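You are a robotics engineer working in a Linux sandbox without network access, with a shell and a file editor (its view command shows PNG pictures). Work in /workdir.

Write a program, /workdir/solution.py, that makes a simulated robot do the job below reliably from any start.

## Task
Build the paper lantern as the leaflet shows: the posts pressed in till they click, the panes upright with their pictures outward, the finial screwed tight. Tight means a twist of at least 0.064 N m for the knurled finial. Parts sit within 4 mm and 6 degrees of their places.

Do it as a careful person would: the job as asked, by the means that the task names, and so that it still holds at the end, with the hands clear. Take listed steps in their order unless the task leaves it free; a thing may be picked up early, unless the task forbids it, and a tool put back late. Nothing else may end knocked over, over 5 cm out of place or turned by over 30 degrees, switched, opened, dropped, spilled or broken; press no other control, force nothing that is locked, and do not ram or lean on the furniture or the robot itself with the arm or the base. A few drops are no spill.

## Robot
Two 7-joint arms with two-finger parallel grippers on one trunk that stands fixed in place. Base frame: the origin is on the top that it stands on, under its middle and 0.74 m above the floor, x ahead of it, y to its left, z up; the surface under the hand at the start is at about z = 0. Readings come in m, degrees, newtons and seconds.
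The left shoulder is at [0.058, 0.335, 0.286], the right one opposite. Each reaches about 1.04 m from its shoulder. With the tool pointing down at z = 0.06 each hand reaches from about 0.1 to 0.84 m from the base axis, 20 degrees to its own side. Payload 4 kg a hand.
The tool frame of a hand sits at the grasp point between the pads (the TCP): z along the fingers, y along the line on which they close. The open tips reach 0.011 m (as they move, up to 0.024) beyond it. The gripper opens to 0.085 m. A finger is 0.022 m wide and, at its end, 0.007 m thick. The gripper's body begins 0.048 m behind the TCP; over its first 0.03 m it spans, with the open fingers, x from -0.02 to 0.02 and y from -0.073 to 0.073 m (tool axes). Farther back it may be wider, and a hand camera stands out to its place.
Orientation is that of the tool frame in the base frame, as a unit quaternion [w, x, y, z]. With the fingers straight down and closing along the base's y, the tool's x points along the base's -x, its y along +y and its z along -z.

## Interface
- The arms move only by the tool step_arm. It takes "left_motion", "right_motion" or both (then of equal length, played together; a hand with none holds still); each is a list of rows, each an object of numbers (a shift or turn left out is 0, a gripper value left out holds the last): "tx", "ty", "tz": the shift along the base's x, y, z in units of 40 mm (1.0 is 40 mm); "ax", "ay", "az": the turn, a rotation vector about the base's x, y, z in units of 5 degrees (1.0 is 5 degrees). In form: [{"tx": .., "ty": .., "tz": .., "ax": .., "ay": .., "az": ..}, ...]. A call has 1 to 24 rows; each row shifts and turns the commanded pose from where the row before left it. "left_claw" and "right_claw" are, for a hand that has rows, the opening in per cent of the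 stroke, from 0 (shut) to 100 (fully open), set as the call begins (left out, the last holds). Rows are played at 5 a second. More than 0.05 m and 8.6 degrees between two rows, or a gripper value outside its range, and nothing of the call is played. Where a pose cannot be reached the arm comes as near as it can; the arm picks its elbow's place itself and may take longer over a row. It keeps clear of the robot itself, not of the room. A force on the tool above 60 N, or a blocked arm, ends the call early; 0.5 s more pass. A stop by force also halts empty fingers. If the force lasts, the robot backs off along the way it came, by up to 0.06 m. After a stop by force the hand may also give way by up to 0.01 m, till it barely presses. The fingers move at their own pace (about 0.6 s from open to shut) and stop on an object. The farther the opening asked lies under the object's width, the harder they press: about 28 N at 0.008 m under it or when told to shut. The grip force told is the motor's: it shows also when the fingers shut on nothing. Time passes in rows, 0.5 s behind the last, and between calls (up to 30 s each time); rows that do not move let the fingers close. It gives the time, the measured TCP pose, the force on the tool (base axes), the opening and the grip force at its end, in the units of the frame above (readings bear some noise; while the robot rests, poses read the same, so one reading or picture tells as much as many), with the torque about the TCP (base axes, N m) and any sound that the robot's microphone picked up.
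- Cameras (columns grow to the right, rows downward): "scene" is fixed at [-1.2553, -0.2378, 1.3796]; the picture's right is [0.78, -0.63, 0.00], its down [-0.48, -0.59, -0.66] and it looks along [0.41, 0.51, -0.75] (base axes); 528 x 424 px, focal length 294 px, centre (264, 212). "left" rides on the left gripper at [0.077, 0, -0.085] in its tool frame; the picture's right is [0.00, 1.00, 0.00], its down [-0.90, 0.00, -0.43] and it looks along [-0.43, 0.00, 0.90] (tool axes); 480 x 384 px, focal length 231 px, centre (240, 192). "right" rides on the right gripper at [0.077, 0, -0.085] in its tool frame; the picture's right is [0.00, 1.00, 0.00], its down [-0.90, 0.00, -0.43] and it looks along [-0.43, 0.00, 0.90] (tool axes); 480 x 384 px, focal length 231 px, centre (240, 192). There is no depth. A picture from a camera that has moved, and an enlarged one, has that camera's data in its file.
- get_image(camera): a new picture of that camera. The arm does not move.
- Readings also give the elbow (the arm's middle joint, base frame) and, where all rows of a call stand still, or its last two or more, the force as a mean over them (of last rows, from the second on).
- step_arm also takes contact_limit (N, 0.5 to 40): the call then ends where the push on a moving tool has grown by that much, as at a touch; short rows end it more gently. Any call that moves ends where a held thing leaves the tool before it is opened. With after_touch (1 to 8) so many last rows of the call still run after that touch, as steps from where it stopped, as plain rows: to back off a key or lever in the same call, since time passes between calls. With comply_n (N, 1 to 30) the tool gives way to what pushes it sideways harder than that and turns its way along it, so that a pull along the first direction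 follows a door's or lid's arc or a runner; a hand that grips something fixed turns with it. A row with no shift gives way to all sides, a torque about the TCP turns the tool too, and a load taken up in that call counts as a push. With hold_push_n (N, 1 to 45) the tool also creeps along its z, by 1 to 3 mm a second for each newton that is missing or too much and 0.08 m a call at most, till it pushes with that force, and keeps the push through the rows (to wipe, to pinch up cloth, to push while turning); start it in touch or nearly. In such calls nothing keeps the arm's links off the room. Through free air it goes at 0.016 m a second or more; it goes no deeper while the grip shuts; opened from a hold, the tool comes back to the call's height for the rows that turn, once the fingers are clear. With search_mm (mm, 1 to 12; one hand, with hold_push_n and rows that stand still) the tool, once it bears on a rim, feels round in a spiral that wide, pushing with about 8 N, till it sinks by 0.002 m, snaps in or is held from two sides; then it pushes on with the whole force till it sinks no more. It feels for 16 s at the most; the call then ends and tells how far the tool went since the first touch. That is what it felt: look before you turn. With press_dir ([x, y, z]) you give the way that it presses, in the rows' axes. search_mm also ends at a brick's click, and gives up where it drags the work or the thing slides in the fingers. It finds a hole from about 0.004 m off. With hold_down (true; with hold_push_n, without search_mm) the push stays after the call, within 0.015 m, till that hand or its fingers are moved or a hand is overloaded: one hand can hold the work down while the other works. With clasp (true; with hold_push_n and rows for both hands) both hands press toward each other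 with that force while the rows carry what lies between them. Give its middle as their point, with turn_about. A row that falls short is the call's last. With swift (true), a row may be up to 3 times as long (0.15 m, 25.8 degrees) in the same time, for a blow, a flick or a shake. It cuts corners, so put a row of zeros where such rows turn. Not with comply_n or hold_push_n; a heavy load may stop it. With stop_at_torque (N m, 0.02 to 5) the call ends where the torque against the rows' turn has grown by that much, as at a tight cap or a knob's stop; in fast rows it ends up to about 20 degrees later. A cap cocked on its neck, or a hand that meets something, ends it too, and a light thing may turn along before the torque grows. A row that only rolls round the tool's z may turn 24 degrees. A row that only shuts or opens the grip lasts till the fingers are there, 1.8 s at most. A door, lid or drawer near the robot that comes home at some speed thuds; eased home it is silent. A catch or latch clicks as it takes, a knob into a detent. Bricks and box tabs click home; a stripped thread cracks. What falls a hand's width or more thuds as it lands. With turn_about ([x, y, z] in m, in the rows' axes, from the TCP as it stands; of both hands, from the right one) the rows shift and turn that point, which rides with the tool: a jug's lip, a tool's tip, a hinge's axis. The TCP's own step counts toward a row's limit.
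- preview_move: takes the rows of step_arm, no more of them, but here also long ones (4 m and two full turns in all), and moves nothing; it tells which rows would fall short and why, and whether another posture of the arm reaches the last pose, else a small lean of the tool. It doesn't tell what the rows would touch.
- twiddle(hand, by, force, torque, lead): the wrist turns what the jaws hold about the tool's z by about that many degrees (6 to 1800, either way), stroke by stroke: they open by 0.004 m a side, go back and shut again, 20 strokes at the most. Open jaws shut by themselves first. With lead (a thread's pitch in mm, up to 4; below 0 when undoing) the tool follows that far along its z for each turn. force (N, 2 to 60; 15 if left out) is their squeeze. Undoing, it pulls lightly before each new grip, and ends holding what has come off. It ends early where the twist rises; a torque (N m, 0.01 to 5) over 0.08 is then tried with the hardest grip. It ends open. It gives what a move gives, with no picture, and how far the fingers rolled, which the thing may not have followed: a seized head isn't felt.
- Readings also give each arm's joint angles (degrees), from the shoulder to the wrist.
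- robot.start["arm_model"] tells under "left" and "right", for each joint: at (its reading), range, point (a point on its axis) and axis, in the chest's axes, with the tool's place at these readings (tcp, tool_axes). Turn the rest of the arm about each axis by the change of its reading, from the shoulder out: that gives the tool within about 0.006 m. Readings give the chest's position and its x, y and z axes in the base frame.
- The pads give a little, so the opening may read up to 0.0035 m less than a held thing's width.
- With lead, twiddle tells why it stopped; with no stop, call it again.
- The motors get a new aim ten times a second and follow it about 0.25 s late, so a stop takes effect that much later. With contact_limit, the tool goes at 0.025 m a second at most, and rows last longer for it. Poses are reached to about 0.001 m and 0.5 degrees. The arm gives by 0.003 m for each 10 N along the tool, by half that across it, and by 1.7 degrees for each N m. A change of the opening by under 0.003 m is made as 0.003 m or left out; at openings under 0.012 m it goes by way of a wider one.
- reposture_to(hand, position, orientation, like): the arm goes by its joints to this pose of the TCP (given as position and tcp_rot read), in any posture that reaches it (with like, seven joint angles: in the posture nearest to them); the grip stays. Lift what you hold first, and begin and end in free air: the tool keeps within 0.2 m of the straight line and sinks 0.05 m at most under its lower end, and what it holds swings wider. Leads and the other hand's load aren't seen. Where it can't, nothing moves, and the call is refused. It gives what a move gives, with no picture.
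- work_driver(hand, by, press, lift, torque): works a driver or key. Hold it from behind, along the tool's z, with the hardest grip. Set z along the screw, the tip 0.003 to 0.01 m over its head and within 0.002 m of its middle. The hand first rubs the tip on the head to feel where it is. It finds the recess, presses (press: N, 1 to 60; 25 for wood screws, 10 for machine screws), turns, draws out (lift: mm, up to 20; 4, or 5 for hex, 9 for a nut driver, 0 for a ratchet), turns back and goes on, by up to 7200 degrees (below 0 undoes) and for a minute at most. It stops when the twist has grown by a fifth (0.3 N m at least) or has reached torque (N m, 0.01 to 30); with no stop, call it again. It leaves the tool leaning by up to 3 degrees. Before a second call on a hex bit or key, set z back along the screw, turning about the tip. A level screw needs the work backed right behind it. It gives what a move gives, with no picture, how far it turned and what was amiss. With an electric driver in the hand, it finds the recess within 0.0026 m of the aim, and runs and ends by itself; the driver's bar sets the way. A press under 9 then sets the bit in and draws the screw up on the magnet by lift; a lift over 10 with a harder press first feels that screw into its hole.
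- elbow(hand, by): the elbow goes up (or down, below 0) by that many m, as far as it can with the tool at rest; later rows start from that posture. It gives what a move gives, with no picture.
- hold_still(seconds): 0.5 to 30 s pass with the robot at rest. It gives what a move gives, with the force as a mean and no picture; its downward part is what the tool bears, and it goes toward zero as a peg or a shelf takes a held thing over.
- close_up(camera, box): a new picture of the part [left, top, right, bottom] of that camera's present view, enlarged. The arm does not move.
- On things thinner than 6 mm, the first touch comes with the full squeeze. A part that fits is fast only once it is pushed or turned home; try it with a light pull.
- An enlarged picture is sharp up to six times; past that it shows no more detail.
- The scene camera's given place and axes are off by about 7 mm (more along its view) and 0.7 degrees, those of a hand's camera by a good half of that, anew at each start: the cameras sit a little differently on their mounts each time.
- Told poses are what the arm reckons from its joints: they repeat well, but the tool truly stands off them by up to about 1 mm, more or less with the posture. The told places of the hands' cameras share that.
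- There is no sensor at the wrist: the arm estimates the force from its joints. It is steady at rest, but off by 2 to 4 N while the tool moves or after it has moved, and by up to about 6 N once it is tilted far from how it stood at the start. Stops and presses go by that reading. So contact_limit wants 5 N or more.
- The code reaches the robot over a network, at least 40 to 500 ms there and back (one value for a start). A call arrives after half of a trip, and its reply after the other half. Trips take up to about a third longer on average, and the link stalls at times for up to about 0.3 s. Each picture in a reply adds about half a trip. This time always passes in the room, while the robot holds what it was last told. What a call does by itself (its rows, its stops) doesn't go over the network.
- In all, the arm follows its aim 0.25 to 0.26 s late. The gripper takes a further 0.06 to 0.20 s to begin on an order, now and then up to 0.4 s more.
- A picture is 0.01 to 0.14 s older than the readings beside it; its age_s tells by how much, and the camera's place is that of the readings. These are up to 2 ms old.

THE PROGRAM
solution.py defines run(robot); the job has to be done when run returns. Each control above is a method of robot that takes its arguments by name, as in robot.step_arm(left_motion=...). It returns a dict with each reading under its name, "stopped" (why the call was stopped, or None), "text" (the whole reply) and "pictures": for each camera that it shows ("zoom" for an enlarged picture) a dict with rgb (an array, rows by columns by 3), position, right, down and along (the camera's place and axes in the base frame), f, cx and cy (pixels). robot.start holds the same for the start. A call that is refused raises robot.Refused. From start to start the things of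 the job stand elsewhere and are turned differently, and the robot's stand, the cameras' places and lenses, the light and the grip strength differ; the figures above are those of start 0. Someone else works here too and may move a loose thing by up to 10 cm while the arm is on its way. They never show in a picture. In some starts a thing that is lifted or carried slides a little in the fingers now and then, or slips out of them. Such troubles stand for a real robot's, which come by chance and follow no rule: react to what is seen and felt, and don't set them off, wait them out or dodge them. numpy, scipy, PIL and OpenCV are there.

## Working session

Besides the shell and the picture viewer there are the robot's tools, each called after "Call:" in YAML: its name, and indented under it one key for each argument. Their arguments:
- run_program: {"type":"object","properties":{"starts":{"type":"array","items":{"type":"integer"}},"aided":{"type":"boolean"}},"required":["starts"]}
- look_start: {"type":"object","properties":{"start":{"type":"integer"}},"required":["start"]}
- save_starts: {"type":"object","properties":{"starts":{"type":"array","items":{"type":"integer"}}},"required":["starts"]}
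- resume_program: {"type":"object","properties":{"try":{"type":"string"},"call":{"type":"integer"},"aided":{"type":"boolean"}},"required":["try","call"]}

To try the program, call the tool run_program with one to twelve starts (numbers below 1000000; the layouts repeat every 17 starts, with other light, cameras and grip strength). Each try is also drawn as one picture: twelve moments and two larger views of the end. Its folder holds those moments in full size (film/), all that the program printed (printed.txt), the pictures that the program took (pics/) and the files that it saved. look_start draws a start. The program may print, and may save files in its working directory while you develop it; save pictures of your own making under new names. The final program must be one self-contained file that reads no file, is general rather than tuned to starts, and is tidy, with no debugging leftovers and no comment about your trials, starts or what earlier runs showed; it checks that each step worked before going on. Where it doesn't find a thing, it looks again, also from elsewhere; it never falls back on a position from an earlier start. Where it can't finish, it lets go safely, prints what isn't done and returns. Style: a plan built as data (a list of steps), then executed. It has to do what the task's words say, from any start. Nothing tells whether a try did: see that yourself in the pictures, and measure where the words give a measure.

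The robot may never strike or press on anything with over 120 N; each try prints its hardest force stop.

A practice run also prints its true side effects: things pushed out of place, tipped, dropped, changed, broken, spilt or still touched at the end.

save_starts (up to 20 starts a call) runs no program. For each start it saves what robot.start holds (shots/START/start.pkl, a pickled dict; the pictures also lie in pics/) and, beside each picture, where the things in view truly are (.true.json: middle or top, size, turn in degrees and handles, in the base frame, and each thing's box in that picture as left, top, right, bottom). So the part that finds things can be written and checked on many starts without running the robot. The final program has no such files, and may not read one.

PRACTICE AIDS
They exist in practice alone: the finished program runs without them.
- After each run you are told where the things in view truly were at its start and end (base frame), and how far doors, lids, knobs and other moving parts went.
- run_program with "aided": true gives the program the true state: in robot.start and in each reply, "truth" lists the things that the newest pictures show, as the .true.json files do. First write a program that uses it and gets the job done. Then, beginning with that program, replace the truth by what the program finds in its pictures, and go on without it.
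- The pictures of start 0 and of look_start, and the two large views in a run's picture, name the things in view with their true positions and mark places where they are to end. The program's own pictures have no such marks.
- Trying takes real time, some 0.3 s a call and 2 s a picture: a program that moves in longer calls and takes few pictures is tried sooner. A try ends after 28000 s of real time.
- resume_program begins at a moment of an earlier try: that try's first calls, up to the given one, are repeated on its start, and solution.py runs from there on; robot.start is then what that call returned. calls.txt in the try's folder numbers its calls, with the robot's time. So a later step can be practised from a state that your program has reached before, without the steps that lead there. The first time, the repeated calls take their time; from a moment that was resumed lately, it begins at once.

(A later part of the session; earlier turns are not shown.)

Call:
run_program:
  starts: [1036,1037,1038,1039,1040,1041,1042,1043,1044,1045,1046,1047]

```text
start 1036: the program ran to its end; ended at 1102 s after 587 calls; force stops 0; side effects: none; picture: runs/059_start1036/film.png
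truly, at the start (base frame, m): battery tea light middle [0.46, 0.009, 0.019], turned 78.0 degrees; star pane middle [0.261, 0.261, 0.058], turned -87.0 degrees; tree pane middle [0.194, 0.141, 0.058], turned -87.0 degrees; house pane middle [0.274, 0.146, 0.058], turned -87.0 degrees; lantern roof middle [0.385, -0.231, 0.029], turned -109.0 degrees; grooved post middle [0.158, -0.34, 0.069], turned -58.0 degrees; grooved post middle [0.19, -0.39, 0.069], turned -58.0 degrees; leaflet middle [0.604, -0.07, 0.133], turned -90.0 degrees; teal pen cap middle [0.501, -0.724, 0.036], turned 90.0 degrees; brass ring middle [0.56, -0.724, 0.016], turned 90.0 degrees; lantern base middle [0.3, -0.05, 0.013], turned -90.0 degrees; folded pink t-shirt middle [0.539, 0.285, 0.031], turned 91.0 degrees; peg board middle [0.53, -0.75, 0.012], turned 90.0 degrees; folded pink t-shirt middle [0.54, 0.294, 0.01], turned 89.0 degrees; pane rack middle [0.227, 0.201, 0.011], turned -87.0 degrees; post rack middle [0.2, -0.349, 0.011], turned -58.0 degrees
truly, at the end (base frame, m): battery tea light middle [0.3, -0.051, 0.039], turned 138.0 degrees; star pane middle [0.255, -0.049, 0.078], turned -91.0 degrees; tree pane middle [0.3, -0.095, 0.078], turned 0.0 degrees; moon pane middle [0.3, -0.005, 0.078], turned 180.0 degrees; house pane middle [0.344, -0.05, 0.078], turned 90.0 degrees; lantern roof middle [0.3, -0.05, 0.153], turned -89.0 degrees; grooved post middle [0.255, -0.095, 0.073], turned -90.0 degrees; grooved post middle [0.345, -0.095, 0.073], turned -90.0 degrees; grooved post middle [0.345, -0.005, 0.073], turned 0.0 degrees; grooved post middle [0.255, -0.005, 0.073], turned -89.0 degrees; knurled finial middle [0.3, -0.05, 0.188], turned -45.0 degrees; pink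 t-shirt middle [0.529, 0.634, 0.03], its own corners (two of the hem, then the upper outer ends) [[0.563, 0.622, 0.002], [0.554, 0.564, 0.002], [0.573, 0.601, 0.023], [0.494, 0.633, 0.002]], the middle of its top edge [0.496, 0.57, 0.002], 21% lying open; teal pen cap middle [0.501, -0.724, 0.036], turned 90.0 degrees
putting on the finial: the finial has left the fingers
The lantern is built.

start 1037: the program ran to its end; ended at 1209 s after 567 calls; force stops 0; side effects: none; picture: runs/059_start1037/film.png
truly, at the start (base frame, m): battery tea light middle [0.337, 0.007, 0.019], turned 74.0 degrees; star pane middle [0.427, 0.345, 0.058], turned -157.0 degrees; tree pane middle [0.291, 0.368, 0.058], turned -157.0 degrees; moon pane middle [0.398, 0.413, 0.058], turned -157.0 degrees; house pane middle [0.323, 0.294, 0.058], turned -157.0 degrees; lantern roof middle [0.211, -0.069, 0.029], turned -117.0 degrees; grooved post middle [0.075, 0.158, 0.069], turned -120.0 degrees; grooved post middle [0.127, 0.128, 0.069], turned -120.0 degrees; grooved post middle [0.045, 0.106, 0.069], turned -120.0 degrees; grooved post middle [0.097, 0.076, 0.069], turned -120.0 degrees; knurled finial middle [0.209, -0.229, 0.012], turned 171.0 degrees; leaflet middle [0.483, -0.088, 0.133], turned -135.0 degrees; lantern base middle [0.283, 0.141, 0.013], turned -135.0 degrees; pane rack middle [0.359, 0.356, 0.011], turned -157.0 degrees; post rack middle [0.086, 0.117, 0.011], turned -120.0 degrees; folded pink t-shirt middle [0.689, 0.209, 0.031], turned 46.0 degrees
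truly, at the end (base frame, m): battery tea light middle [0.284, 0.142, 0.039], turned 29.0 degrees; star pane middle [0.252, 0.173, 0.078], turned -135.0 degrees; tree pane middle [0.252, 0.109, 0.078], turned -45.0 degrees; moon pane middle [0.315, 0.173, 0.078], turned 135.0 degrees; house pane middle [0.315, 0.11, 0.078], turned 45.0 degrees; lantern roof middle [0.283, 0.142, 0.153], turned -134.0 degrees; grooved post middle [0.283, 0.205, 0.073], turned -135.0 degrees; grooved post middle [0.22, 0.141, 0.073], turned -135.0 degrees; grooved post middle [0.347, 0.142, 0.073], turned -135.0 degrees; grooved post middle [0.284, 0.078, 0.073], turned -135.0 degrees; knurled finial middle [0.283, 0.142, 0.188], turned -91.0 degrees
The lantern is built.

start 1038: the program ran to its end; ended at 1058 s after 531 calls; force stops 0; side effects: none; picture: runs/059_start1038/film.png
truly, at the start (base frame, m): battery tea light middle [0.242, -0.278, 0.019], turned 176.0 degrees; star pane middle [0.268, 0.406, 0.058], turned -90.0 degrees; tree pane middle [0.194, 0.29, 0.058], turned -90.0 degrees; moon pane middle [0.194, 0.406, 0.058], turned -90.0 degrees; house pane middle [0.274, 0.29, 0.058], turned -90.0 degrees; lantern roof middle [0.378, -0.084, 0.029], turned -174.0 degrees; grooved post middle [0.211, -0.047, 0.069], turned -126.0 degrees; grooved post middle [0.259, -0.082, 0.069], turned -126.0 degrees; grooved post middle [0.176, -0.096, 0.069], turned -126.0 degrees; grooved post middle [0.224, -0.131, 0.069], turned -126.0 degrees; knurled finial middle [0.437, 0.181, 0.012], turned 46.0 degrees; folded pink t-shirt middle [0.539, 0.435, 0.031], turned 91.0 degrees; folded pink t-shirt middle [0.54, 0.443, 0.01], turned 89.0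 degrees; pane rack middle [0.231, 0.348, 0.011], turned -90.0 degrees; post rack middle [0.218, -0.089, 0.011], turned -126.0 degrees; lantern base middle [0.3, 0.1, 0.013], turned -90.0 degrees
truly, at the end (base frame, m): battery tea light middle [0.3, 0.099, 0.039], turned 176.0 degrees; star pane middle [0.255, 0.101, 0.078], turned -90.0 degrees; tree pane middle [0.3, 0.055, 0.078], turned 0.0 degrees; moon pane middle [0.299, 0.145, 0.078], turned -180.0 degrees; house pane middle [0.344, 0.099, 0.078], turned 90.0 degrees; lantern roof middle [0.3, 0.1, 0.153], turned 180.0 degrees; grooved post middle [0.345, 0.055, 0.073], turned -89.0 degrees; grooved post middle [0.345, 0.145, 0.073], turned -90.0 degrees; grooved post middle [0.255, 0.055, 0.073], turned -90.0 degrees; grooved post middle [0.255, 0.145, 0.073], turned -90.0 degrees; knurled finial middle [0.3, 0.1, 0.188], turned -48.0 degrees; teal pen cap middle [0.501, -0.574, 0.036], turned 90.0 degrees; leaflet middle [0.296, -0.785, 0.133], turned 90.0 degrees; peg board middle [0.53, -0.6, 0.012], turned 90.0 degrees; folded pink t-shirt middle [0.539, 0.435, 0.031], turned 91.0 degrees; brass ring middle [0.56, -0.574, 0.016], turned 90.0 degrees
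The lantern is built.

start 1039: the program ran to its end; ended at 1076 s after 552 calls; force stops 0; side effects: none; picture: runs/059_start1039/film.png
truly, at the start (base frame, m): battery tea light middle [0.421, -0.313, 0.019], turned 31.0 degrees; star pane middle [0.301, 0.34, 0.058], turned -75.0 degrees; tree pane middle [0.26, 0.208, 0.058], turned -75.0 degrees; moon pane middle [0.23, 0.32, 0.058], turned -75.0 degrees; house pane middle [0.337, 0.229, 0.058], turned -75.0 degrees; lantern roof middle [0.405, -0.2, 0.029], turned -90.0 degrees; grooved post middle [0.196, -0.26, 0.069], turned -67.0 degrees; grooved post middle [0.251, -0.236, 0.069], turned -67.0 degrees; grooved post middle [0.22, -0.315, 0.069], turned -67.0 degrees; grooved post middle [0.275, -0.291, 0.069], turned -67.0 degrees; knurled finial middle [0.43, 0.017, 0.012], turned 55.0 degrees; lantern base middle [0.3, 0.0, 0.013], turned -90.0 degrees; leaflet middle [0.604, -0.02, 0.133], turned -90.0 degrees; teal pen cap middle [0.501, -0.674, 0.036], turned 90.0 degrees; pane rack middle [0.281, 0.274, 0.011], turned -75.0 degrees; brass ring middle [0.56, -0.674, 0.016], turned 90.0 degrees
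truly, at the end (base frame, m): battery tea light middle [0.301, 0.0, 0.039], turned 31.0 degrees; star pane middle [0.255, -0.001, 0.078], turned -90.0 degrees; tree pane middle [0.299, -0.044, 0.078], turned 0.0 degrees; moon pane middle [0.3, 0.045, 0.078], turned -180.0 degrees; house pane middle [0.344, 0.0, 0.078], turned 90.0 degrees; lantern roof middle [0.3, 0.0, 0.153], turned -89.0 degrees; grooved post middle [0.345, 0.045, 0.073], turned -90.0 degrees; grooved post middle [0.255, -0.045, 0.073], turned -90.0 degrees; grooved post middle [0.255, 0.045, 0.073], turned 0.0 degrees; grooved post middle [0.345, -0.045, 0.073], turned -90.0 degrees; knurled finial middle [0.3, 0.0, 0.188], turned -75.0 degrees; teal pen cap middle [0.501, -0.674, 0.036], turned 90.0 degrees; pink t-shirt middle [0.528, 0.684, 0.03], its own corners (two of the hem, then the upper outer ends) [[0.563, 0.672, 0.002], [0.554, 0.614, 0.002], [0.573, 0.651, 0.023], [0.494, 0.683, 0.002]], the middle of its top edge [0.496, 0.62, 0.002], 21% lying open
The lantern is built.

start 1040: the program ran to its end; ended at 1000 s after 588 calls; force stops 0; side effects: none; picture: runs/059_start1040/film.png
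truly, at the start (base frame, m): battery tea light middle [0.123, 0.056, 0.019], turned -147.0 degrees; star pane middle [0.365, 0.336, 0.058], turned -94.0 degrees; tree pane middle [0.284, 0.225, 0.058], turned -94.0 degrees; moon pane middle [0.291, 0.341, 0.058], turned -94.0 degrees; house pane middle [0.364, 0.22, 0.058], turned -94.0 degrees; lantern roof middle [0.366, -0.213, 0.029], turned -105.0 degrees; grooved post middle [0.235, -0.241, 0.069], turned -103.0 degrees; grooved post middle [0.163, -0.286, 0.069], turned -103.0 degrees; grooved post middle [0.222, -0.299, 0.069], turned -103.0 degrees; knurled finial middle [0.407, -0.074, 0.012], turned -117.0 degrees; leaflet middle [0.604, -0.02, 0.133], turned -90.0 degrees; lantern base middle [0.3, 0.0, 0.013], turned -90.0 degrees; pane rack middle [0.324, 0.28, 0.011], turned -94.0 degrees; folded pink t-shirt middle [0.539, 0.335, 0.031], turned 91.0 degrees; folded pink t-shirt middle [0.54, 0.344, 0.01], turned 89.0 degrees; post rack middle [0.199, -0.263, 0.011], turned -103.0 degrees
truly, at the end (base frame, m): battery tea light middle [0.3, 0.0, 0.039], turned -147.0 degrees; star pane middle [0.255, -0.001, 0.078], turned -90.0 degrees; tree pane middle [0.3, -0.045, 0.078], turned 0.0 degrees; moon pane middle [0.3, 0.045, 0.078], turned -180.0 degrees; house pane middle [0.345, -0.001, 0.078], turned 90.0 degrees; lantern roof middle [0.3, 0.0, 0.153], turned -90.0 degrees; grooved post middle [0.255, 0.045, 0.073], turned -90.0 degrees; grooved post middle [0.255, -0.045, 0.073], turned -90.0 degrees; grooved post middle [0.345, -0.045, 0.073], turned 0.0 degrees; grooved post middle [0.345, 0.045, 0.073], turned -90.0 degrees; knurled finial middle [0.3, 0.0, 0.188], turned 96.0 degrees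; teal pen cap middle [0.501, -0.674, 0.036], turned 90.0 degrees; pink t-shirt middle [0.528, 0.684, 0.03], its own corners (two of the hem, then the upper outer ends) [[0.563, 0.672, 0.002], [0.554, 0.614, 0.002], [0.573, 0.651, 0.023], [0.494, 0.683, 0.002]], the middle of its top edge [0.496, 0.62, 0.002], 21% lying open
pressing in post 3: the post does not find its socket
The lantern is built.

start 1041: the program ran to its end; ended at 1017 s after 533 calls; force stops 0; side effects: none; picture: runs/059_start1041/film.png
truly, at the start (base frame, m): battery tea light middle [0.424, -0.031, 0.019], turned 100.0 degrees; star pane middle [0.246, 0.296, 0.058], turned -85.0 degrees; tree pane middle [0.182, 0.174, 0.058], turned -85.0 degrees; moon pane middle [0.172, 0.289, 0.058], turned -85.0 degrees; house pane middle [0.262, 0.181, 0.058], turned -85.0 degrees; lantern roof middle [0.414, -0.256, 0.029], turned -87.0 degrees; grooved post middle [0.239, -0.281, 0.069], turned -83.0 degrees; grooved post middle [0.299, -0.274, 0.069], turned -83.0 degrees; grooved post middle [0.246, -0.34, 0.069], turned -83.0 degrees; grooved post middle [0.306, -0.333, 0.069], turned -83.0 degrees; leaflet middle [0.604, -0.02, 0.133], turned -90.0 degrees; post rack middle [0.272, -0.307, 0.011], turned -83.0 degrees; folded pink t-shirt middle [0.539, 0.335, 0.031], turned 91.0 degrees; lantern base middle [0.3, 0.0, 0.013], turned -90.0 degrees; folded pink t-shirt middle [0.54, 0.344, 0.01], turned 89.0 degrees; teal pen cap middle [0.501, -0.674, 0.036], turned 90.0 degrees
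truly, at the end (base frame, m): battery tea light middle [0.301, 0.0, 0.039], turned 131.0 degrees; star pane middle [0.255, 0.001, 0.078], turned -90.0 degrees; tree pane middle [0.3, -0.044, 0.078], turned 0.0 degrees; moon pane middle [0.301, 0.045, 0.078], turned 180.0 degrees; house pane middle [0.345, 0.0, 0.078], turned 90.0 degrees; lantern roof middle [0.299, 0.0, 0.153], turned -90.0 degrees; grooved post middle [0.345, -0.045, 0.073], turned -91.0 degrees; grooved post middle [0.345, 0.045, 0.073], turned -90.0 degrees; grooved post middle [0.255, -0.045, 0.073], turned -89.0 degrees; grooved post middle [0.255, 0.045, 0.073], turned -89.0 degrees; teal pen cap middle [0.501, -0.674, 0.036], turned 90.0 degrees; pink t-shirt middle [0.528, 0.684, 0.03], its own corners (two of the hem, then the upper outer ends) [[0.563, 0.672, 0.002], [0.554, 0.614, 0.002], [0.573, 0.651, 0.023], [0.494, 0.683, 0.002]], the middle of its top edge [0.496, 0.62, 0.002], 21% lying open
The lantern is built.

start 1042: the program ran to its end; ended at 1846 s after 1138 calls; force stops 0; side effects: none; picture: runs/059_start1042/film.png
truly, at the start (base frame, m): battery tea light middle [0.253, -0.354, 0.019], turned -79.0 degrees; tree pane middle [0.186, 0.202, 0.058], turned -101.0 degrees; moon pane middle [0.208, 0.316, 0.058], turned -101.0 degrees; house pane middle [0.265, 0.187, 0.058], turned -101.0 degrees; lantern roof middle [0.417, -0.19, 0.029], turned 179.0 degrees; grooved post middle [0.25, -0.196, 0.069], turned -122.0 degrees; grooved post middle [0.301, -0.228, 0.069], turned -122.0 degrees; grooved post middle [0.218, -0.247, 0.069], turned -122.0 degrees; grooved post middle [0.269, -0.279, 0.069], turned -122.0 degrees; leaflet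 middle [0.593, -0.025, 0.133], turned -90.0 degrees; post rack middle [0.26, -0.237, 0.011], turned -122.0 degrees; folded pink t-shirt middle [0.539, 0.335, 0.031], turned 91.0 degrees; lantern base middle [0.3, 0.0, 0.013], turned -90.0 degrees; folded pink t-shirt middle [0.54, 0.343, 0.01], turned 89.0 degrees
truly, at the end (base frame, m): battery tea light middle [0.253, -0.354, 0.019], turned -79.0 degrees; star pane middle [0.281, 0.302, 0.058], turned -101.0 degrees; tree pane middle [0.186, 0.202, 0.058], turned -101.0 degrees; moon pane middle [0.208, 0.316, 0.058], turned -101.0 degrees; house pane middle [0.265, 0.187, 0.058], turned -101.0 degrees; lantern roof middle [0.407, -0.149, 0.029], turned 179.0 degrees; grooved post middle [0.25, -0.196, 0.069], turned -122.0 degrees; grooved post middle [0.345, 0.045, 0.073], turned -90.0 degrees; grooved post middle [0.342, -0.028, 0.035], turned 15.0 degrees; grooved post middle [0.269, -0.279, 0.069], turned -122.0 degrees; knurled finial middle [0.452, -0.42, 0.016], turned 77.0 degrees; teal pen cap middle [0.501, -0.674, 0.036], turned 90.0 degrees; pink t-shirt middle [0.529, 0.683, 0.03], its own corners (two of the hem, then the upper outer ends) [[0.564, 0.672, 0.002], [0.554, 0.614, 0.002], [0.573, 0.651, 0.023], [0.494, 0.683, 0.002]], the middle of its top edge [0.496, 0.62, 0.002], 21% lying open
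pressing in post 2: the post has left the fingers
pressing in post 2: the post is not seen in its place
pressing in post 2: the post is nowhere to be seen
pressing in post 2: the post is not seen in its place
pressing in post 2: the post is nowhere to be seen
pressing in post 2: the post is not seen in its place
pressing in post 2: the post is nowhere to be seen
pressing in post 2: the post is not seen in its place
pressing in post 2: the post is nowhere to be seen
pressing in post 2: the post is not seen in its place
Not done: pressing in post 2; pressing in post 3; pressing in post 4; setting in the tea light; finding the panes; sliding in the house pane; sliding in the moon pane; sliding in the tree pane; sliding in the star pane; putting on the roof; putting on the finial; screwing the finial tight; standing clear

start 1043: the program ran to its end; ended at 1008 s after 569 calls; force stops 0; side effects: none; picture: runs/059_start1043/film.png
truly, at the start (base frame, m): battery tea light middle [0.181, -0.292, 0.019], turned 179.0 degrees; star pane middle [0.287, 0.358, 0.058], turned -98.0 degrees; tree pane middle [0.198, 0.253, 0.058], turned -98.0 degrees; moon pane middle [0.214, 0.368, 0.058], turned -98.0 degrees; house pane middle [0.277, 0.243, 0.058], turned -98.0 degrees; lantern roof middle [0.35, -0.175, 0.029], turned -80.0 degrees; grooved post middle [0.059, -0.129, 0.069], turned -73.0 degrees; grooved post middle [0.117, -0.111, 0.069], turned -73.0 degrees; grooved post middle [0.077, -0.186, 0.069], turned -73.0 degrees; grooved post middle [0.134, -0.168, 0.069], turned -73.0 degrees; knurled finial middle [0.366, 0.077, 0.012], turned -53.0 degrees; leaflet middle [0.554, 0.03, 0.133], turned -90.0 degrees; folded pink t-shirt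 middle [0.489, 0.385, 0.031], turned 91.0 degrees; lantern base middle [0.25, 0.05, 0.013], turned -90.0 degrees; pane rack middle [0.243, 0.306, 0.011], turned -98.0 degrees; folded pink t-shirt middle [0.49, 0.394, 0.01], turned 89.0 degrees
truly, at the end (base frame, m): battery tea light middle [0.251, 0.049, 0.039], turned 179.0 degrees; star pane middle [0.205, 0.049, 0.078], turned -90.0 degrees; tree pane middle [0.25, 0.005, 0.078], turned 0.0 degrees; moon pane middle [0.25, 0.095, 0.078], turned 180.0 degrees; house pane middle [0.295, 0.049, 0.078], turned 90.0 degrees; lantern roof middle [0.25, 0.05, 0.153], turned -89.0 degrees; grooved post middle [0.295, 0.005, 0.073], turned -90.0 degrees; grooved post middle [0.205, 0.005, 0.073], turned -90.0 degrees; grooved post middle [0.295, 0.095, 0.073], turned -91.0 degrees; grooved post middle [0.205, 0.095, 0.073], turned -90.0 degrees; knurled finial middle [0.25, 0.05, 0.188], turned 152.0 degrees; teal pen cap middle [0.451, -0.624, 0.036], turned 90.0 degrees; brass ring middle [0.51, -0.624, 0.016], turned 90.0 degrees; peg board middle [0.48, -0.65, 0.012], turned 90.0 degrees; pink t-shirt middle [0.478, 0.734, 0.03], its own corners (two of the hem, then the upper outer ends) [[0.513, 0.722, 0.002], [0.504, 0.664, 0.002], [0.522, 0.701, 0.023], [0.444, 0.733, 0.002]], the middle of its top edge [0.446, 0.67, 0.002], 21% lying open; leaflet middle [0.247, -0.835, 0.133], turned 90.0 degrees
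The lantern is built.

start 1044: the program ran to its end; ended at 961 s after 548 calls; force stops 0; side effects: none; picture: runs/059_start1044/film.png
truly, at the start (base frame, m): battery tea light middle [0.38, -0.123, 0.019], turned 150.0 degrees; star pane middle [0.278, 0.317, 0.058], turned -58.0 degrees; tree pane middle [0.276, 0.179, 0.058], turned -58.0 degrees; moon pane middle [0.215, 0.278, 0.058], turned -58.0 degrees; house pane middle [0.344, 0.221, 0.058], turned -58.0 degrees; lantern roof middle [0.424, -0.25, 0.029], turned -83.0 degrees; grooved post middle [0.253, -0.238, 0.069], turned -107.0 degrees; grooved post middle [0.31, -0.256, 0.069], turned -107.0 degrees; grooved post middle [0.235, -0.295, 0.069], turned -107.0 degrees; grooved post middle [0.292, -0.313, 0.069], turned -107.0 degrees; post rack middle [0.272, -0.275, 0.011], turned -107.0 degrees; leaflet middle [0.604, -0.02, 0.133], turned -90.0 degrees; lantern base middle [0.3, 0.0, 0.013], turned -90.0 degrees; folded pink t-shirt middle [0.539, 0.335, 0.031], turned 91.0 degrees; pane rack middle [0.277, 0.248, 0.011], turned -58.0 degrees; folded pink t-shirt middle [0.54, 0.344, 0.01], turned 89.0 degrees
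truly, at the end (base frame, m): battery tea light middle [0.301, 0.0, 0.039], turned -180.0 degrees; star pane middle [0.255, 0.0, 0.078], turned -90.0 degrees; tree pane middle [0.3, -0.045, 0.078], turned 0.0 degrees; moon pane middle [0.301, 0.046, 0.078], turned -180.0 degrees; house pane middle [0.345, 0.0, 0.078], turned 90.0 degrees; lantern roof middle [0.3, 0.0, 0.153], turned -89.0 degrees; grooved post middle [0.255, -0.045, 0.073], turned -90.0 degrees; grooved post middle [0.345, 0.045, 0.073], turned -91.0 degrees; grooved post middle [0.255, 0.045, 0.073], turned 0.0 degrees; grooved post middle [0.345, -0.045, 0.073], turned -90.0 degrees; knurled finial middle [0.3, 0.0, 0.188], turned 72.0 degrees; teal pen cap middle [0.501, -0.674, 0.036], turned 90.0 degrees
The lantern is built.

start 1045: the program ran to its end; ended at 1046 s after 554 calls; force stops 0; side effects: none; picture: runs/059_start1045/film.png
truly, at the start (base frame, m): battery tea light middle [0.323, -0.302, 0.019], turned -164.0 degrees; star pane middle [0.355, 0.394, 0.058], turned -108.0 degrees; house pane middle [0.325, 0.282, 0.058], turned -108.0 degrees; lantern roof middle [0.422, -0.115, 0.029], turned -88.0 degrees; grooved post middle [0.249, -0.11, 0.069], turned -83.0 degrees; grooved post middle [0.309, -0.103, 0.069], turned -83.0 degrees; grooved post middle [0.256, -0.17, 0.069], turned -83.0 degrees; grooved post middle [0.315, -0.163, 0.069], turned -83.0 degrees; knurled finial middle [0.32, -0.016, 0.012], turned 34.0 degrees; leaflet middle [0.604, 0.08, 0.133], turned -90.0 degrees; folded pink t-shirt middle [0.539, 0.435, 0.031], turned 91.0 degrees; post rack middle [0.282, -0.137, 0.011], turned -83.0 degrees; pane rack middle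 [0.302, 0.35, 0.011], turned -108.0 degrees; lantern base middle [0.3, 0.1, 0.013], turned -90.0 degrees
truly, at the end (base frame, m): battery tea light middle [0.301, 0.099, 0.039], turned -165.0 degrees; star pane middle [0.255, 0.099, 0.078], turned -90.0 degrees; tree pane middle [0.301, 0.056, 0.078], turned 0.0 degrees; moon pane middle [0.301, 0.144, 0.078], turned -180.0 degrees; house pane middle [0.345, 0.099, 0.078], turned 90.0 degrees; lantern roof middle [0.299, 0.099, 0.153], turned -90.0 degrees; grooved post middle [0.345, 0.055, 0.073], turned -90.0 degrees; grooved post middle [0.345, 0.145, 0.073], turned -90.0 degrees; grooved post middle [0.255, 0.055, 0.073], turned -90.0 degrees; grooved post middle [0.255, 0.145, 0.073], turned -90.0 degrees; knurled finial middle [0.299, 0.099, 0.188], turned -136.0 degrees; teal pen cap middle [0.501, -0.574, 0.036], turned 90.0 degrees; leaflet middle [0.296, -0.785, 0.133], turned 90.0 degrees; folded pink t-shirt middle [0.539, 0.435, 0.031], turned 91.0 degrees; peg board middle [0.53, -0.6, 0.012], turned 90.0 degrees; brass ring middle [0.56, -0.574, 0.016], turned 90.0 degrees
The lantern is built.

start 1046: the program ran to its end; ended at 1086 s after 555 calls; force stops 0; side effects: none; picture: runs/059_start1046/film.png
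truly, at the start (base frame, m): battery tea light middle [0.423, -0.183, 0.019], turned 80.0 degrees; star pane middle [0.204, 0.207, 0.058], turned -64.0 degrees; tree pane middle [0.189, 0.07, 0.058], turned -64.0 degrees; moon pane middle [0.137, 0.174, 0.058], turned -64.0 degrees; house pane middle [0.26, 0.105, 0.058], turned -64.0 degrees; lantern roof middle [0.413, -0.332, 0.029], turned -170.0 degrees; grooved post middle [0.201, -0.294, 0.069], turned -63.0 degrees; grooved post middle [0.254, -0.267, 0.069], turned -63.0 degrees; grooved post middle [0.228, -0.347, 0.069], turned -63.0 degrees; grooved post middle [0.281, -0.32, 0.069], turned -63.0 degrees; knurled finial middle [0.253, -0.437, 0.012], turned -125.0 degrees; leaflet middle [0.604, -0.12, 0.133], turned -90.0 degrees; teal pen cap middle [0.501, -0.774, 0.036], turned 90.0 degrees; folded pink t-shirt middle [0.539, 0.235, 0.031], turned 91.0 degrees; folded pink t-shirt middle [0.54, 0.244, 0.01], turned 89.0 degrees; brass ring middle [0.56, -0.774, 0.016], turned 90.0 degrees
truly, at the end (base frame, m): battery tea light middle [0.3, -0.101, 0.039], turned 50.0 degrees; star pane middle [0.255, -0.1, 0.078], turned -90.0 degrees; tree pane middle [0.3, -0.144, 0.078], turned 0.0 degrees; moon pane middle [0.3, -0.055, 0.078], turned 180.0 degrees; house pane middle [0.345, -0.1, 0.078], turned 90.0 degrees; lantern roof middle [0.3, -0.1, 0.153], turned -179.0 degrees; grooved post middle [0.255, -0.145, 0.073], turned -90.0 degrees; grooved post middle [0.345, -0.145, 0.073], turned -90.0 degrees; grooved post middle [0.255, -0.055, 0.073], turned -90.0 degrees; grooved post middle [0.345, -0.055, 0.073], turned -91.0 degrees; knurled finial middle [0.3, -0.1, 0.188], turned -59.0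 degrees; pink t-shirt middle [0.529, 0.584, 0.03], its own corners (two of the hem, then the upper outer ends) [[0.563, 0.572, 0.002], [0.554, 0.514, 0.002], [0.573, 0.551, 0.023], [0.494, 0.583, 0.002]], the middle of its top edge [0.496, 0.52, 0.002], 21% lying open; teal pen cap middle [0.501, -0.774, 0.036], turned 90.0 degrees
The lantern is built.

start 1047: the program ran to its end; ended at 1092 s after 556 calls; force stops 0; side effects: none; picture: runs/059_start1047/film.png
truly, at the start (base frame, m): battery tea light middle [0.446, -0.02, 0.019], turned 62.0 degrees; star pane middle [0.246, 0.321, 0.058], turned -74.0 degrees; tree pane middle [0.207, 0.189, 0.058], turned -74.0 degrees; moon pane middle [0.175, 0.301, 0.058], turned -74.0 degrees; house pane middle [0.284, 0.212, 0.058], turned -74.0 degrees; lantern roof middle [0.419, -0.251, 0.029], turned -89.0 degrees; grooved post middle [0.252, -0.141, 0.069], turned -110.0 degrees; grooved post middle [0.308, -0.161, 0.069], turned -110.0 degrees; grooved post middle [0.231, -0.197, 0.069], turned -110.0 degrees; grooved post middle [0.288, -0.218, 0.069], turned -110.0 degrees; folded pink t-shirt middle [0.539, 0.335, 0.031], turned 91.0 degrees; folded pink t-shirt middle [0.54, 0.343, 0.01], turned 89.0 degrees; leaflet middle [0.604, -0.02, 0.133], turned -90.0 degrees; post rack middle [0.27, -0.179, 0.011], turned -110.0 degrees; pane rack middle [0.227, 0.255, 0.011], turned -74.0 degrees; lantern base middle [0.3, 0.0, 0.013], turned -90.0 degrees
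truly, at the end (base frame, m): battery tea light middle [0.3, 0.001, 0.039], turned 62.0 degrees; star pane middle [0.255, 0.0, 0.078], turned -90.0 degrees; tree pane middle [0.3, -0.045, 0.078], turned 0.0 degrees; moon pane middle [0.3, 0.045, 0.078], turned -180.0 degrees; house pane middle [0.344, 0.0, 0.078], turned 90.0 degrees; lantern roof middle [0.3, 0.0, 0.153], turned -89.0 degrees; grooved post middle [0.255, 0.045, 0.073], turned -90.0 degrees; grooved post middle [0.255, -0.045, 0.073], turned -90.0 degrees; grooved post middle [0.345, -0.045, 0.073], turned -90.0 degrees; grooved post middle [0.345, 0.045, 0.073], turned -90.0 degrees; knurled finial middle [0.3, 0.0, 0.188], turned 91.0 degrees; teal pen cap middle [0.501, -0.674, 0.036], turned 90.0 degrees; pink t-shirt middle [0.529, 0.683, 0.03], its own corners (two of the hem, then the upper outer ends) [[0.564, 0.672, 0.002], [0.554, 0.614, 0.002], [0.573, 0.651, 0.023], [0.494, 0.683, 0.002]], the middle of its top edge [0.496, 0.62, 0.002], 21% lying open
The lantern is built.
```

```bash
cd /workdir && cmp solution.py my/final_058.py && echo final-in-place; ls runs/059_start1042/pics | grep -v json | tr '\n' ' '; cat o_sheet.py; sed -n 294,440p src/40_scene.py
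```

```text
final-in-place
000_left.png 000_right.png 000_scene.png 018_left.png 021_left.png 027_right.png 031_right.png 039_zoom.png 043_zoom.png 048_zoom.png 052_zoom.png 066_zoom.png 070_zoom.png 077_zoom.png 080_zoom.png 085_zoom.png 090_zoom.png 098_zoom.png 1002_zoom.png 1009_zoom.png 1012_zoom.png 1017_zoom.png 1021_zoom.png 1027_left.png 1030_left.png 1035_right.png 1038_right.png 103_zoom.png 1044_zoom.png 1048_zoom.png 1052_zoom.png 1056_zoom.png 1060_zoom.png 1064_zoom.png 1067_zoom.png 1071_zoom.png 1074_zoom.png 1078_zoom.png 1083_zoom.png 1086_zoom.png 108_zoom.png 1091_zoom.png 1095_zoom.png 1101_zoom.png 1105_zoom.png 1112_zoom.png 1116_zoom.png 111_zoom.png 1120_zoom.png 1123_zoom.png 1127_zoom.png 1130_zoom.png 1136_zoom.png 1143_zoom.png 1146_zoom.png 1152_zoom.png 1159_zoom.png 1165_zoom.png 1169_zoom.png 1175_zoom.png 1180_zoom.png 1183_zoom.png 1187_zoom.png 1190_zoom.png 1194_zoom.png 1197_zoom.png 1201_zoom.png 127_zoom.png 131_zoom.png 137_zoom.png 141_zoom.png 171_zoom.png 175_zoom.png 179_zoom.png 183_zoom.png 189_zoom.png 192_zoom.png 199_zoom.png 217_zoom.png 221_zoom.png 234_zoom.png 240_zoom.png 243_zoom.png 247_zoom.png 250_zoom.png 254_zoom.png 258_zoom.png 262_zoom.png 265_zoom.png 269_zoom.png 272_zoom.png 277_zoom.png 280_zoom.png 284_zoom.png 291_zoom.png 295_zoom.png 299_zoom.png 303_zoom.png 310_zoom.png 316_zoom.png 320_zoom.png 325_zoom.png 329_zoom.png 336_left.png 339_left.png 344_right.png 347_right.png 353_zoom.png 357_zoom.png 362_zoom.png 366_zoom.png 370_zoom.png 374_zoom.png 377_zoom.png 381_zoom.png 384_zoom.png 389_zoom.png 394_zoom.png 397_zoom.png 402_zoom.png 407_zoom.png 413_zoom.png 417_zoom.png 423_zoom.png 428_zoom.png 432_zoom.png 435_zoom.png 439_zoom.png 442_zoom.png 449_zoom.png 456_zoom.png 459_zoom.png 466_zoom.png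 472_zoom.png 479_zoom.png 483_zoom.png 490_zoom.png 494_zoom.png 497_zoom.png 501_zoom.png 504_zoom.png 508_zoom.png 511_zoom.png 515_zoom.png 518_zoom.png 523_zoom.png 526_zoom.png 530_zoom.png 533_zoom.png 537_zoom.png 541_zoom.png 544_zoom.png 551_zoom.png 554_zoom.png 559_zoom.png 563_zoom.png 569_left.png 572_left.png 578_right.png 581_right.png 586_zoom.png 590_zoom.png 594_zoom.png 597_zoom.png 601_zoom.png 606_zoom.png 609_zoom.png 613_zoom.png 616_zoom.png 620_zoom.png 625_zoom.png 628_zoom.png 632_zoom.png 636_zoom.png 644_zoom.png 648_zoom.png 654_zoom.png 659_zoom.png 663_zoom.png 667_zoom.png 671_zoom.png 675_zoom.png 681_zoom.png 688_zoom.png 691_zoom.png 699_zoom.png 705_zoom.png 711_zoom.png 715_zoom.png 721_zoom.png 725_zoom.png 728_zoom.png 732_zoom.png 736_zoom.png 740_zoom.png 743_zoom.png 747_zoom.png 750_zoom.png 754_zoom.png 757_zoom.png 761_zoom.png 765_zoom.png 769_zoom.png 773_zoom.png 776_zoom.png 779_zoom.png 783_zoom.png 787_zoom.png 791_zoom.png 799_left.png 802_left.png 807_right.png 810_right.png 815_zoom.png 819_zoom.png 824_zoom.png 827_zoom.png 831_zoom.png 835_zoom.png 838_zoom.png 842_zoom.png 845_zoom.png 849_zoom.png 854_zoom.png 859_zoom.png 863_zoom.png 870_zoom.png 874_zoom.png 878_zoom.png 881_zoom.png 885_zoom.png 888_zoom.png 894_zoom.png 901_zoom.png 905_zoom.png 912_zoom.png 918_zoom.png 924_zoom.png 928_zoom.png 934_zoom.png 939_zoom.png 942_zoom.png 946_zoom.png 950_zoom.png 954_zoom.png 957_zoom.png 961_zoom.png 964_zoom.png 968_zoom.png 971_zoom.png 975_zoom.png 978_zoom.png 982_zoom.png 986_zoom.png 989_zoom.png 994_zoom.png 998_zoom.png import sys
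from PIL import Image, ImageDraw
d=sys.argv[1]; ns=sys.argv[2:]
W,H=480,384; C=4
sheet=Image.new('RGB',(W*C,H*((len(ns)+C-1)//C)))
for i,n in enumerate(ns):
    im=Image.open(f'runs/{d}/pics/{n}_zoom.png').convert('RGB').resize((W,H)).rotate(180)
    ImageDraw.Draw(im).text((4,4),n,fill=(255,255,0)); sheet.paste(im,(i%C*W,i//C*H))
sheet.save('my/sheet.png')
    def settle(self, part, views):
        """Gives a part the pose, at rest on the table, that suits best; tells how well."""
        centre = part.middle
        poses = [part.pose for rest in part.rests if self.spot(part, views, centre, 0.03, [rest])]
        if not poses:
            return 0.0
        return best_outcome([part, *views], poses,
                            lambda: self.refine(part, views, self.looseness(part), 14 * MM))

    def inspect(self, thing):
        """Looks closely where a thing seems to be; gives the views if it is there."""
        centre, distance = thing.middle, 0.19 + 1.2 * thing.radius
        hand = self.nearest_hand(centre)
        views = self.tour(hand, [thing, *self.load(thing)], (distance,) * 2, (-12, 5))
        if not views:
            return []
        if thing not in self.parts:
            support = self.refine(thing, views, self.looseness(thing), 14 * MM)
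        else:
            support = 0.0 if thing.passing else self.settle(thing, views)
            if support < CLEAR_FIT:
                resting = support, thing.pose, False
                views += self.tour(hand, [thing], (distance,), (-25, -12), views)
                support = self.track_down(thing, views, centre, thing.radius + 0.04)
                fallen = support - 0.05, thing.pose, True
                support, thing.pose, thing.askew = max(resting, fallen, key=lambda found: found[0])
        if support <= GOOD_FIT:
            return []
        self.terrain.discount([thing])
        if thing.round:
            # Its x axis is made to point down, as in its resting poses.
            thing.pose = thing.pose @ turn(z=azimuth(-thing.pose[2, :3]))
        if isinstance(thing, Pane):
            thing.doubtful = True
            self.read_picture(thing, views)
        return views

    def sightings(self, last):
        """Views to search in, with the range: first around the last known place, then all over."""
        def around(point, views):
            area = fixed("area", [block(150, 150, (0, 40))], shift(*point[:2]))
            return views + self.tour(self.nearest_hand(point), [area], (0.4, 0.4), (0, 12), views)

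        views = []
        for _ in range(2) if last is not None else ():
            views = around(last, views)
            yield views, last, 0.22
        yield self.survey(), WORK_CENTRE, WORK_RADIUS
        likeliest = 0.0 if last is None else last[1]
        for aside in sorted((-0.45, -0.15, 0.15, 0.45), key=lambda y: abs(y - likeliest)):
            point = WORK_CENTRE + [0, aside, 0]
            yield around(point, []), point, 0.26

    def locate(self, thing):
        """Finds a thing that is not where it was thought to be; gives close views of it."""
        believed = thing.pose
        last = thing.last_seen if believed is None else thing.middle
        for views, centre, radius in self.sightings(last):
            ruled_out = []

            def sighted():
                if thing in self.parts and radius < WORK_RADIUS:
                    return self.track_down(thing, views, centre, radius, ruled_out) > 0.4
                return self.spot(thing, views, centre, radius, thing.rests, ruled_out)

            while len(ruled_out) < 2 and views and sighted():
                close = self.inspect(thing)
                if close:
                    return close
                ruled_out.append(fixed("mistake", thing.solids, thing.pose))
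            thing.pose = believed
        raise Trouble(f"the {thing.name} is nowhere to be seen")

    def take_stock(self):
        """Finds all things roughly, in wide views."""
        views = self.survey()
        self.terrain.chart(views, [])
        self.leaflet.pose = self.terrain.match(self.leaflet)
        if self.leaflet.pose is None:
            raise Trouble("the leaflet is not to be seen")
        fit(views, [self.leaflet], [Unknown(self.leaflet, (6, 12, 0, 0, 0, 2))], (), 0.03, 4 * MM)

        def sighted(thing, attitudes=1):
            return self.spot(thing, views, WORK_CENTRE, WORK_RADIUS, thing.rests[:attitudes])

        sighted(self.base)
        sighted(self.roof)
        for parts, rack, slots in reversed(self.racks()):
            if sighted(rack):
                for part, slot in zip(parts, slots):
                    part.pose, part.carrier = slot, rack
        sighted(self.tea_light)
        sighted(self.finial, attitudes=2)
        self.terrain.chart(views, self.known())

    def free_spots(self, part):
        """Points on the bare table, well away from all things: a few in easy reach of each arm."""
        spare = self.terrain.spare()
        points, spare = self.terrain.grid[spare > 0.035], spare[spare > 0.035]
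        for thing in self.known(part) + self.rig.stand:
            margin = 0.03 if thing is self.base else 0.0
            spare = np.minimum(spare, thing.distance(points + 0.012 * UP) - margin)
        spots = []
        for hand in self.rig.hands:
            ahead, aside, _ = (points - hand.shoulder).T
            price = (((np.hypot(ahead, aside) - 0.4) / 0.15) ** 2 + np.arctan2(aside, ahead) ** 4
                     + np.linalg.norm(points - self.base.middle, axis=1) / 0.4
                     - np.minimum(spare, 0.09) / 0.03)
            price[spare < 0.035] = math.inf
            for _ in range(4):
                for spot in spots:
                    price[np.linalg.norm(points - spot, axis=1) < 0.07] = math.inf
                if price.min(initial=math.inf) < 2:
                    spots.append(points[price.argmin()])
        return spots

    def racks(self):
        return [(self.posts, self.post_rack, POST_SLOTS),
                (list(self.panes.values()), self.pane_rack, PANE_SLOTS)]

    def base_in(self, view, rough):
        """The base's pose as one view alone shows it; None where it shows it badly."""
        base, others = self.base, self.known(self.base)
        base.pose, _ = search([view], base, np.eye(4), rough[:3, 3], 0.03, others)
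        fit([view], [base], [Unknown(base, (5, 5, 5, 0, 0, 3))], others, 16 * MM)
        mark = base.marks[0].dots(4 * MM) * [1, 0.8, 1]
        mark[:, 0] = 0.5 * (mark[:, 0] + mark[:, 0].mean())
        poses = [base.pose @ turn(z=angle) for angle in SQUARE]
        whiteness = [coverage(view, apply(pose, mark), "white", ())[0] for pose in poses]
        base.pose = poses[int(np.argmax(whiteness))]
        support = fit([view], [base], [Unknown(base, (2, 2, 2, 0.3, 0.3, 1))], others)[base]
        found, base.pose = base.pose, rough
        return found if max(whiteness) > 0.3 and support > 0.6 else None

    def calibrate(self, name):
        """Learns how a hand's camera sits on its mount, from views of the base all round."""
        hand, base = next(hand for hand in self.rig.hands if hand.name == name), self.base
        hand.lens.pose = np.eye(4)
        if base.pose is None:
            self.locate(base)
        views = self.tour(hand, [base], (0.24, 0.34, 0.24, 0.3), (0, 12))
        found = [(view, self.base_in(view, base.pose)) for view in views]
        found = [(view, pose) for view, pose in found if pose is not None]
        if len(found) < 3 or not self.reconcile(hand, *zip(*found)):
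            hand.lens.pose = np.eye(4)
            self.locate(base)
            raise Trouble("the views of the base do not agree")
```

View /workdir/runs/059_start1042/film.png

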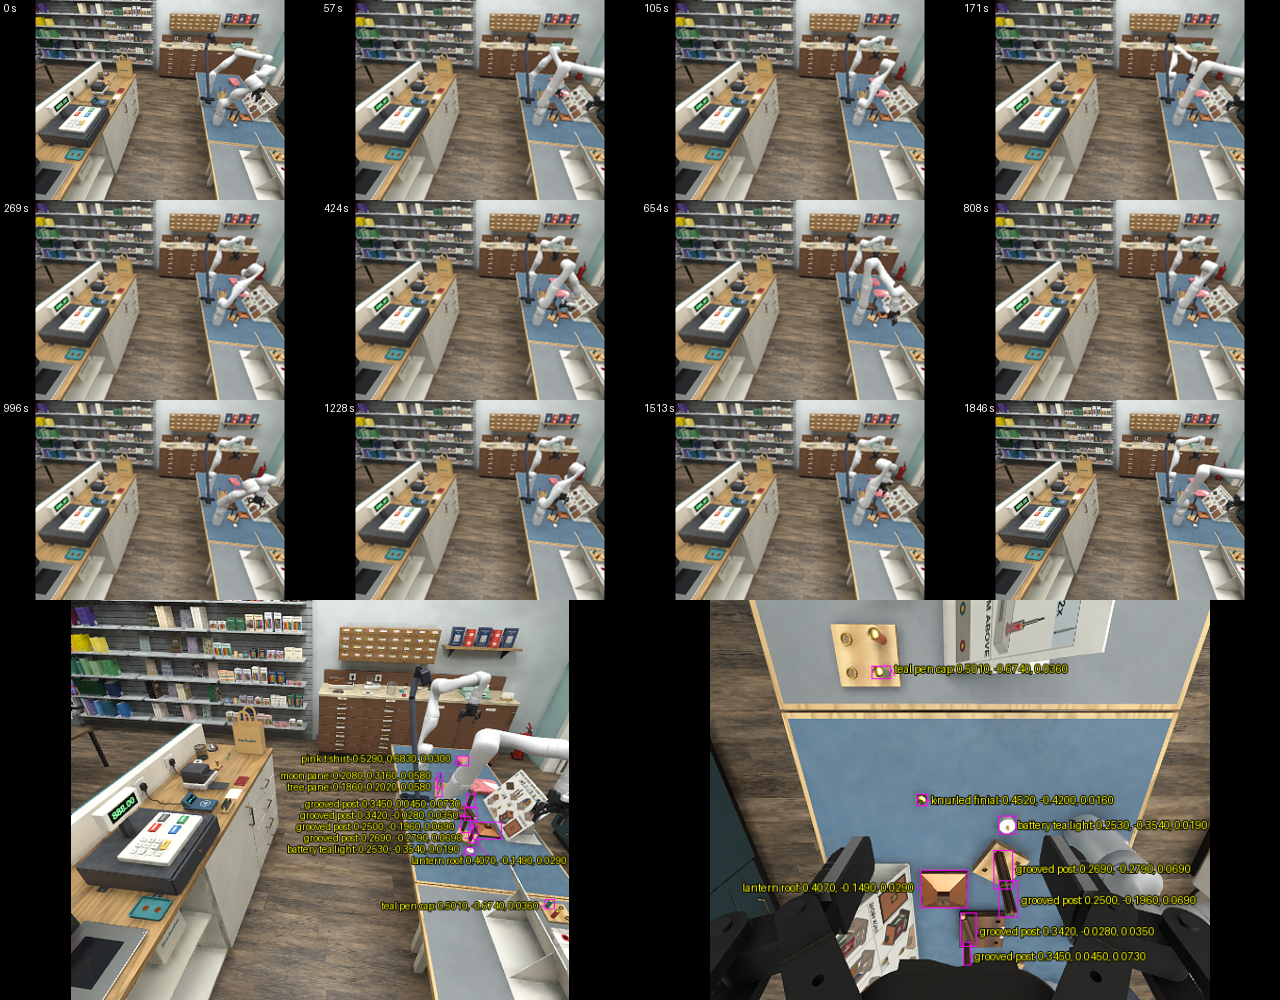

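```bash
cd /workdir && python3 o_sheet.py 059_start1042 199 217 221 234 240 243 247 250 254 258 262 265 && grep -n "class Stray" -A 125 src/20_sight.py
```

```text
250:class Stray:
251-    """The search, near a point, for a part that may lie in any attitude on any known thing."""
252-
253-    def __init__(self, views, part, centre, radius, others, allowed):
254-        self.part, self.chance = part, np.random.default_rng(0)
255-        self.step = max(radius / 55, 1.5 * MM)
256-        ticks = np.arange(-radius, radius, self.step)
257-        axes = np.meshgrid(ticks + centre[0], ticks + centre[1], [0.0], indexing="ij")
258-        ground = np.stack(axes, axis=-1)
259-        self.origin, sky = ground[0, 0, 0], centre + 100 * UP
260-        depths = [np.minimum(thing.entry(sky, ground[:, :, 0] - sky), 1) for thing in others]
261-        self.floor = cv2.erode(sky[2] * (1 - np.min(depths, axis=0)), np.ones((3, 3)))
262-        grid = ground + np.arange(0, 0.2, self.step)[:, None] * UP
263-        free = grid[..., 2] > self.floor[..., None] - 2 * self.step
264-        free &= allowed(ground[:, :, 0])[..., None]
265-        self.volumes = self.carve(views, grid, free, others)
266-        self.dots = np.vstack([solid.dots(8 * MM) for solid in part.solids]) - part.centre
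267-        self.dots = self.chance.permutation(self.dots)[:160]
268-        self.probes = {paint: self.probe(paint) for paint in self.volumes}
269-
270-    def carve(self, views, grid, free, others):
271-        """For each of the part's paints, where in space all views show it as something new."""
272-        paints = dict.fromkeys(solid.paint for solid in self.part.solids if solid.paint)
273-        table = grid.reshape(len(grid), -1, 3)
274-        logs, count = np.zeros((len(paints), *table.shape[:2])), np.zeros(table.shape[:2])
275-        for view in views:
276-            pixels, depth = view.project(table)
277-            seen = sample(view.depth_map(others), (pixels - 2) / 4) > depth - 8 * MM
278-            seen &= view.shows(pixels)
279-            new, count = novelty(view, others), count + seen
280-            blur = max(0.6, 1.2 * MM * view.focal / np.median(depth))
281-            for index, paint in enumerate(paints):
282-                fresh = cv2.GaussianBlur(new * view.map(paint), (0, 0), blur)
283-                logs[index] += seen * np.log(0.02 + sample(fresh, pixels))
284-        volumes = np.exp((logs + np.log(0.1) * 0.3) / (count + 0.3)) * np.minimum(count / 2, 1) ** 2
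285-        return {paint: gaussian_filter(np.float32(volume.reshape(free.shape) * free), 0.5)
286-                for paint, volume in zip(paints, volumes)}
287-
288-    def probe(self, paint):
289-        """Points within the part's solid of a paint, and points around it."""
290-        solid = next(solid for solid in self.part.solids if solid.paint == paint)
291-        middle = (solid.corners.min(0) + solid.corners.max(0)) / 2
292-        rim = self.chance.permutation(solid.dots(4 * MM))[:40] - middle
293-        outward = rim / np.abs(rim).max(axis=0)
294-        inside = rim - np.clip(rim * self.chance.uniform(0.2, 0.7, (len(rim), 1)), -8 * MM, 8 * MM)
295-        return np.array([inside, rim + 4 * MM * outward]) + middle - self.part.centre
296-
297-    def cells(self, places, turns, points):
298-        """Where points of the part lie in the grid, for many poses; axis first."""
299-        turned = (turns.as_matrix() @ points.T).transpose(1, 0, 2)
300-        return (turned + (places - self.origin).T[..., None]) / self.step
301-
302-    def floor_at(self, cells):
303-        x, y = np.rint(cells[:2]).astype(int).clip(0, len(self.floor) - 1)
304-        return self.floor[x, y]
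305-
306-    def landed(self, places, turns):
307-        """The places raised or lowered until the part touches what is under it."""
308-        cells = self.cells(places, turns, self.dots)
309-        return places + (self.floor_at(cells) - cells[2] * self.step).max(axis=1)[:, None] * UP
310-
311-    def scores(self, places, turns):
312-        """How well the volumes show the part in many poses; lying low counts for a little."""
313-        heights = places[:, 2] - self.floor_at((places - self.origin).T / self.step)
314-        total = -2 * heights.clip(0, 0.03)
315-        for paint, volume in self.volumes.items():
316-            probes = [self.cells(places, turns, points) for points in self.probes[paint]]
317-            inside, around = (map_coordinates(volume, p, order=1).mean(axis=1) for p in probes)
318-            total += (inside - 0.5 * around) * (1.0 if paint == self.part.paint else 0.3)
319-        return total
320-
321-    def score(self, pose):
322-        return self.scores(apply(pose, [self.part.centre]), Rotation.from_matrix([pose[:3, :3]]))[0]
323-
324-    def poses(self, count):
325-        """The best poses that differ from each other, found by a random search."""
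326-        part, chance, tries = self.part, self.chance, 16000
327-        weights = np.float64(self.volumes[part.paint]) ** 2 + 1e-12
328-        cells = chance.choice(weights.size, tries, p=weights.ravel() / weights.sum())
329-        places = self.origin + self.step * np.transpose(np.unravel_index(cells, weights.shape))
330-        rests = np.array(part.rests)[chance.integers(len(part.rests), size=tries // 2), :3, :3]
331-        yaws = Rotation.from_rotvec(chance.uniform(0, 2 * np.pi, (len(rests), 1)) * UP)
332-        level = (yaws * Rotation.from_matrix(rests)).as_quat()
333-        turns = Rotation.from_quat(np.vstack([level, chance.normal(size=level.shape)]))
334-        places = self.landed(places, turns)
335-        best = np.argsort(-self.scores(places, turns))[:300]
336-        places, turns = places[best], turns[best]
337-        scores = self.scores(places, turns)
338-        for width in np.geomspace(0.2, 0.02, 80):
339-            spins = chance.normal(0, width, places.shape)
340-            spins[:, :2] *= chance.integers(2, size=(len(spins), 1))
341-            new_turns = Rotation.from_rotvec(spins) * turns
342-            steps = chance.normal(0, width * part.radius / 2, places.shape)
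343-            new_places = self.landed(places + steps, new_turns)
344-            new_scores = self.scores(new_places, new_turns)
345-            better = (new_scores > scores)[:, None]
346-            places, scores = np.where(better, new_places, places), np.maximum(new_scores, scores)
347-            turns = Rotation.from_quat(np.where(better, new_turns.as_quat(), turns.as_quat()))
348-        ends = self.cells(places, turns, part.radius * np.array([UP, -UP])) * self.step
349-        poses = []
350-        while len(poses) < count and scores.max() > 0.02:
351-            index = scores.argmax()
352-            spin = turns[int(index)].as_rotvec(degrees=True)
353-            poses.append(shift(*places[index]) @ turn(*spin) @ shift(*-part.centre))
354-            scores[np.linalg.norm(ends - ends[:, [index]], axis=0).max(axis=1) < 8 * MM] = 0
355-        return poses
356-
357-
358-class Outline:
359-    """Points on a thing's outline in one view, and the edges that the picture has near them."""
360-
361-    def __init__(self, view, thing, others, reach):
362-        self.view, self.thing = view, thing
363-        self.points, self.normals, paints = self.trace(others)
364-        self.count = len(self.points)
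365-        if not self.count:
366-            return
367-        self.pixels, depth = view.project(apply(thing.world, self.points))
368-        self.scale = view.focal / np.median(depth)
369-        self.stride = max(1.0, reach * self.scale / 30)
370-        self.half = math.ceil(reach * self.scale / self.stride) + 2
371-        self.strength, self.offsets = self.scan(paints)
372-
373-    def trace(self, others):
374-        """Visible points along the outline, with their outward directions in the picture."""
375-        view, pose = self.view, self.thing.world
```

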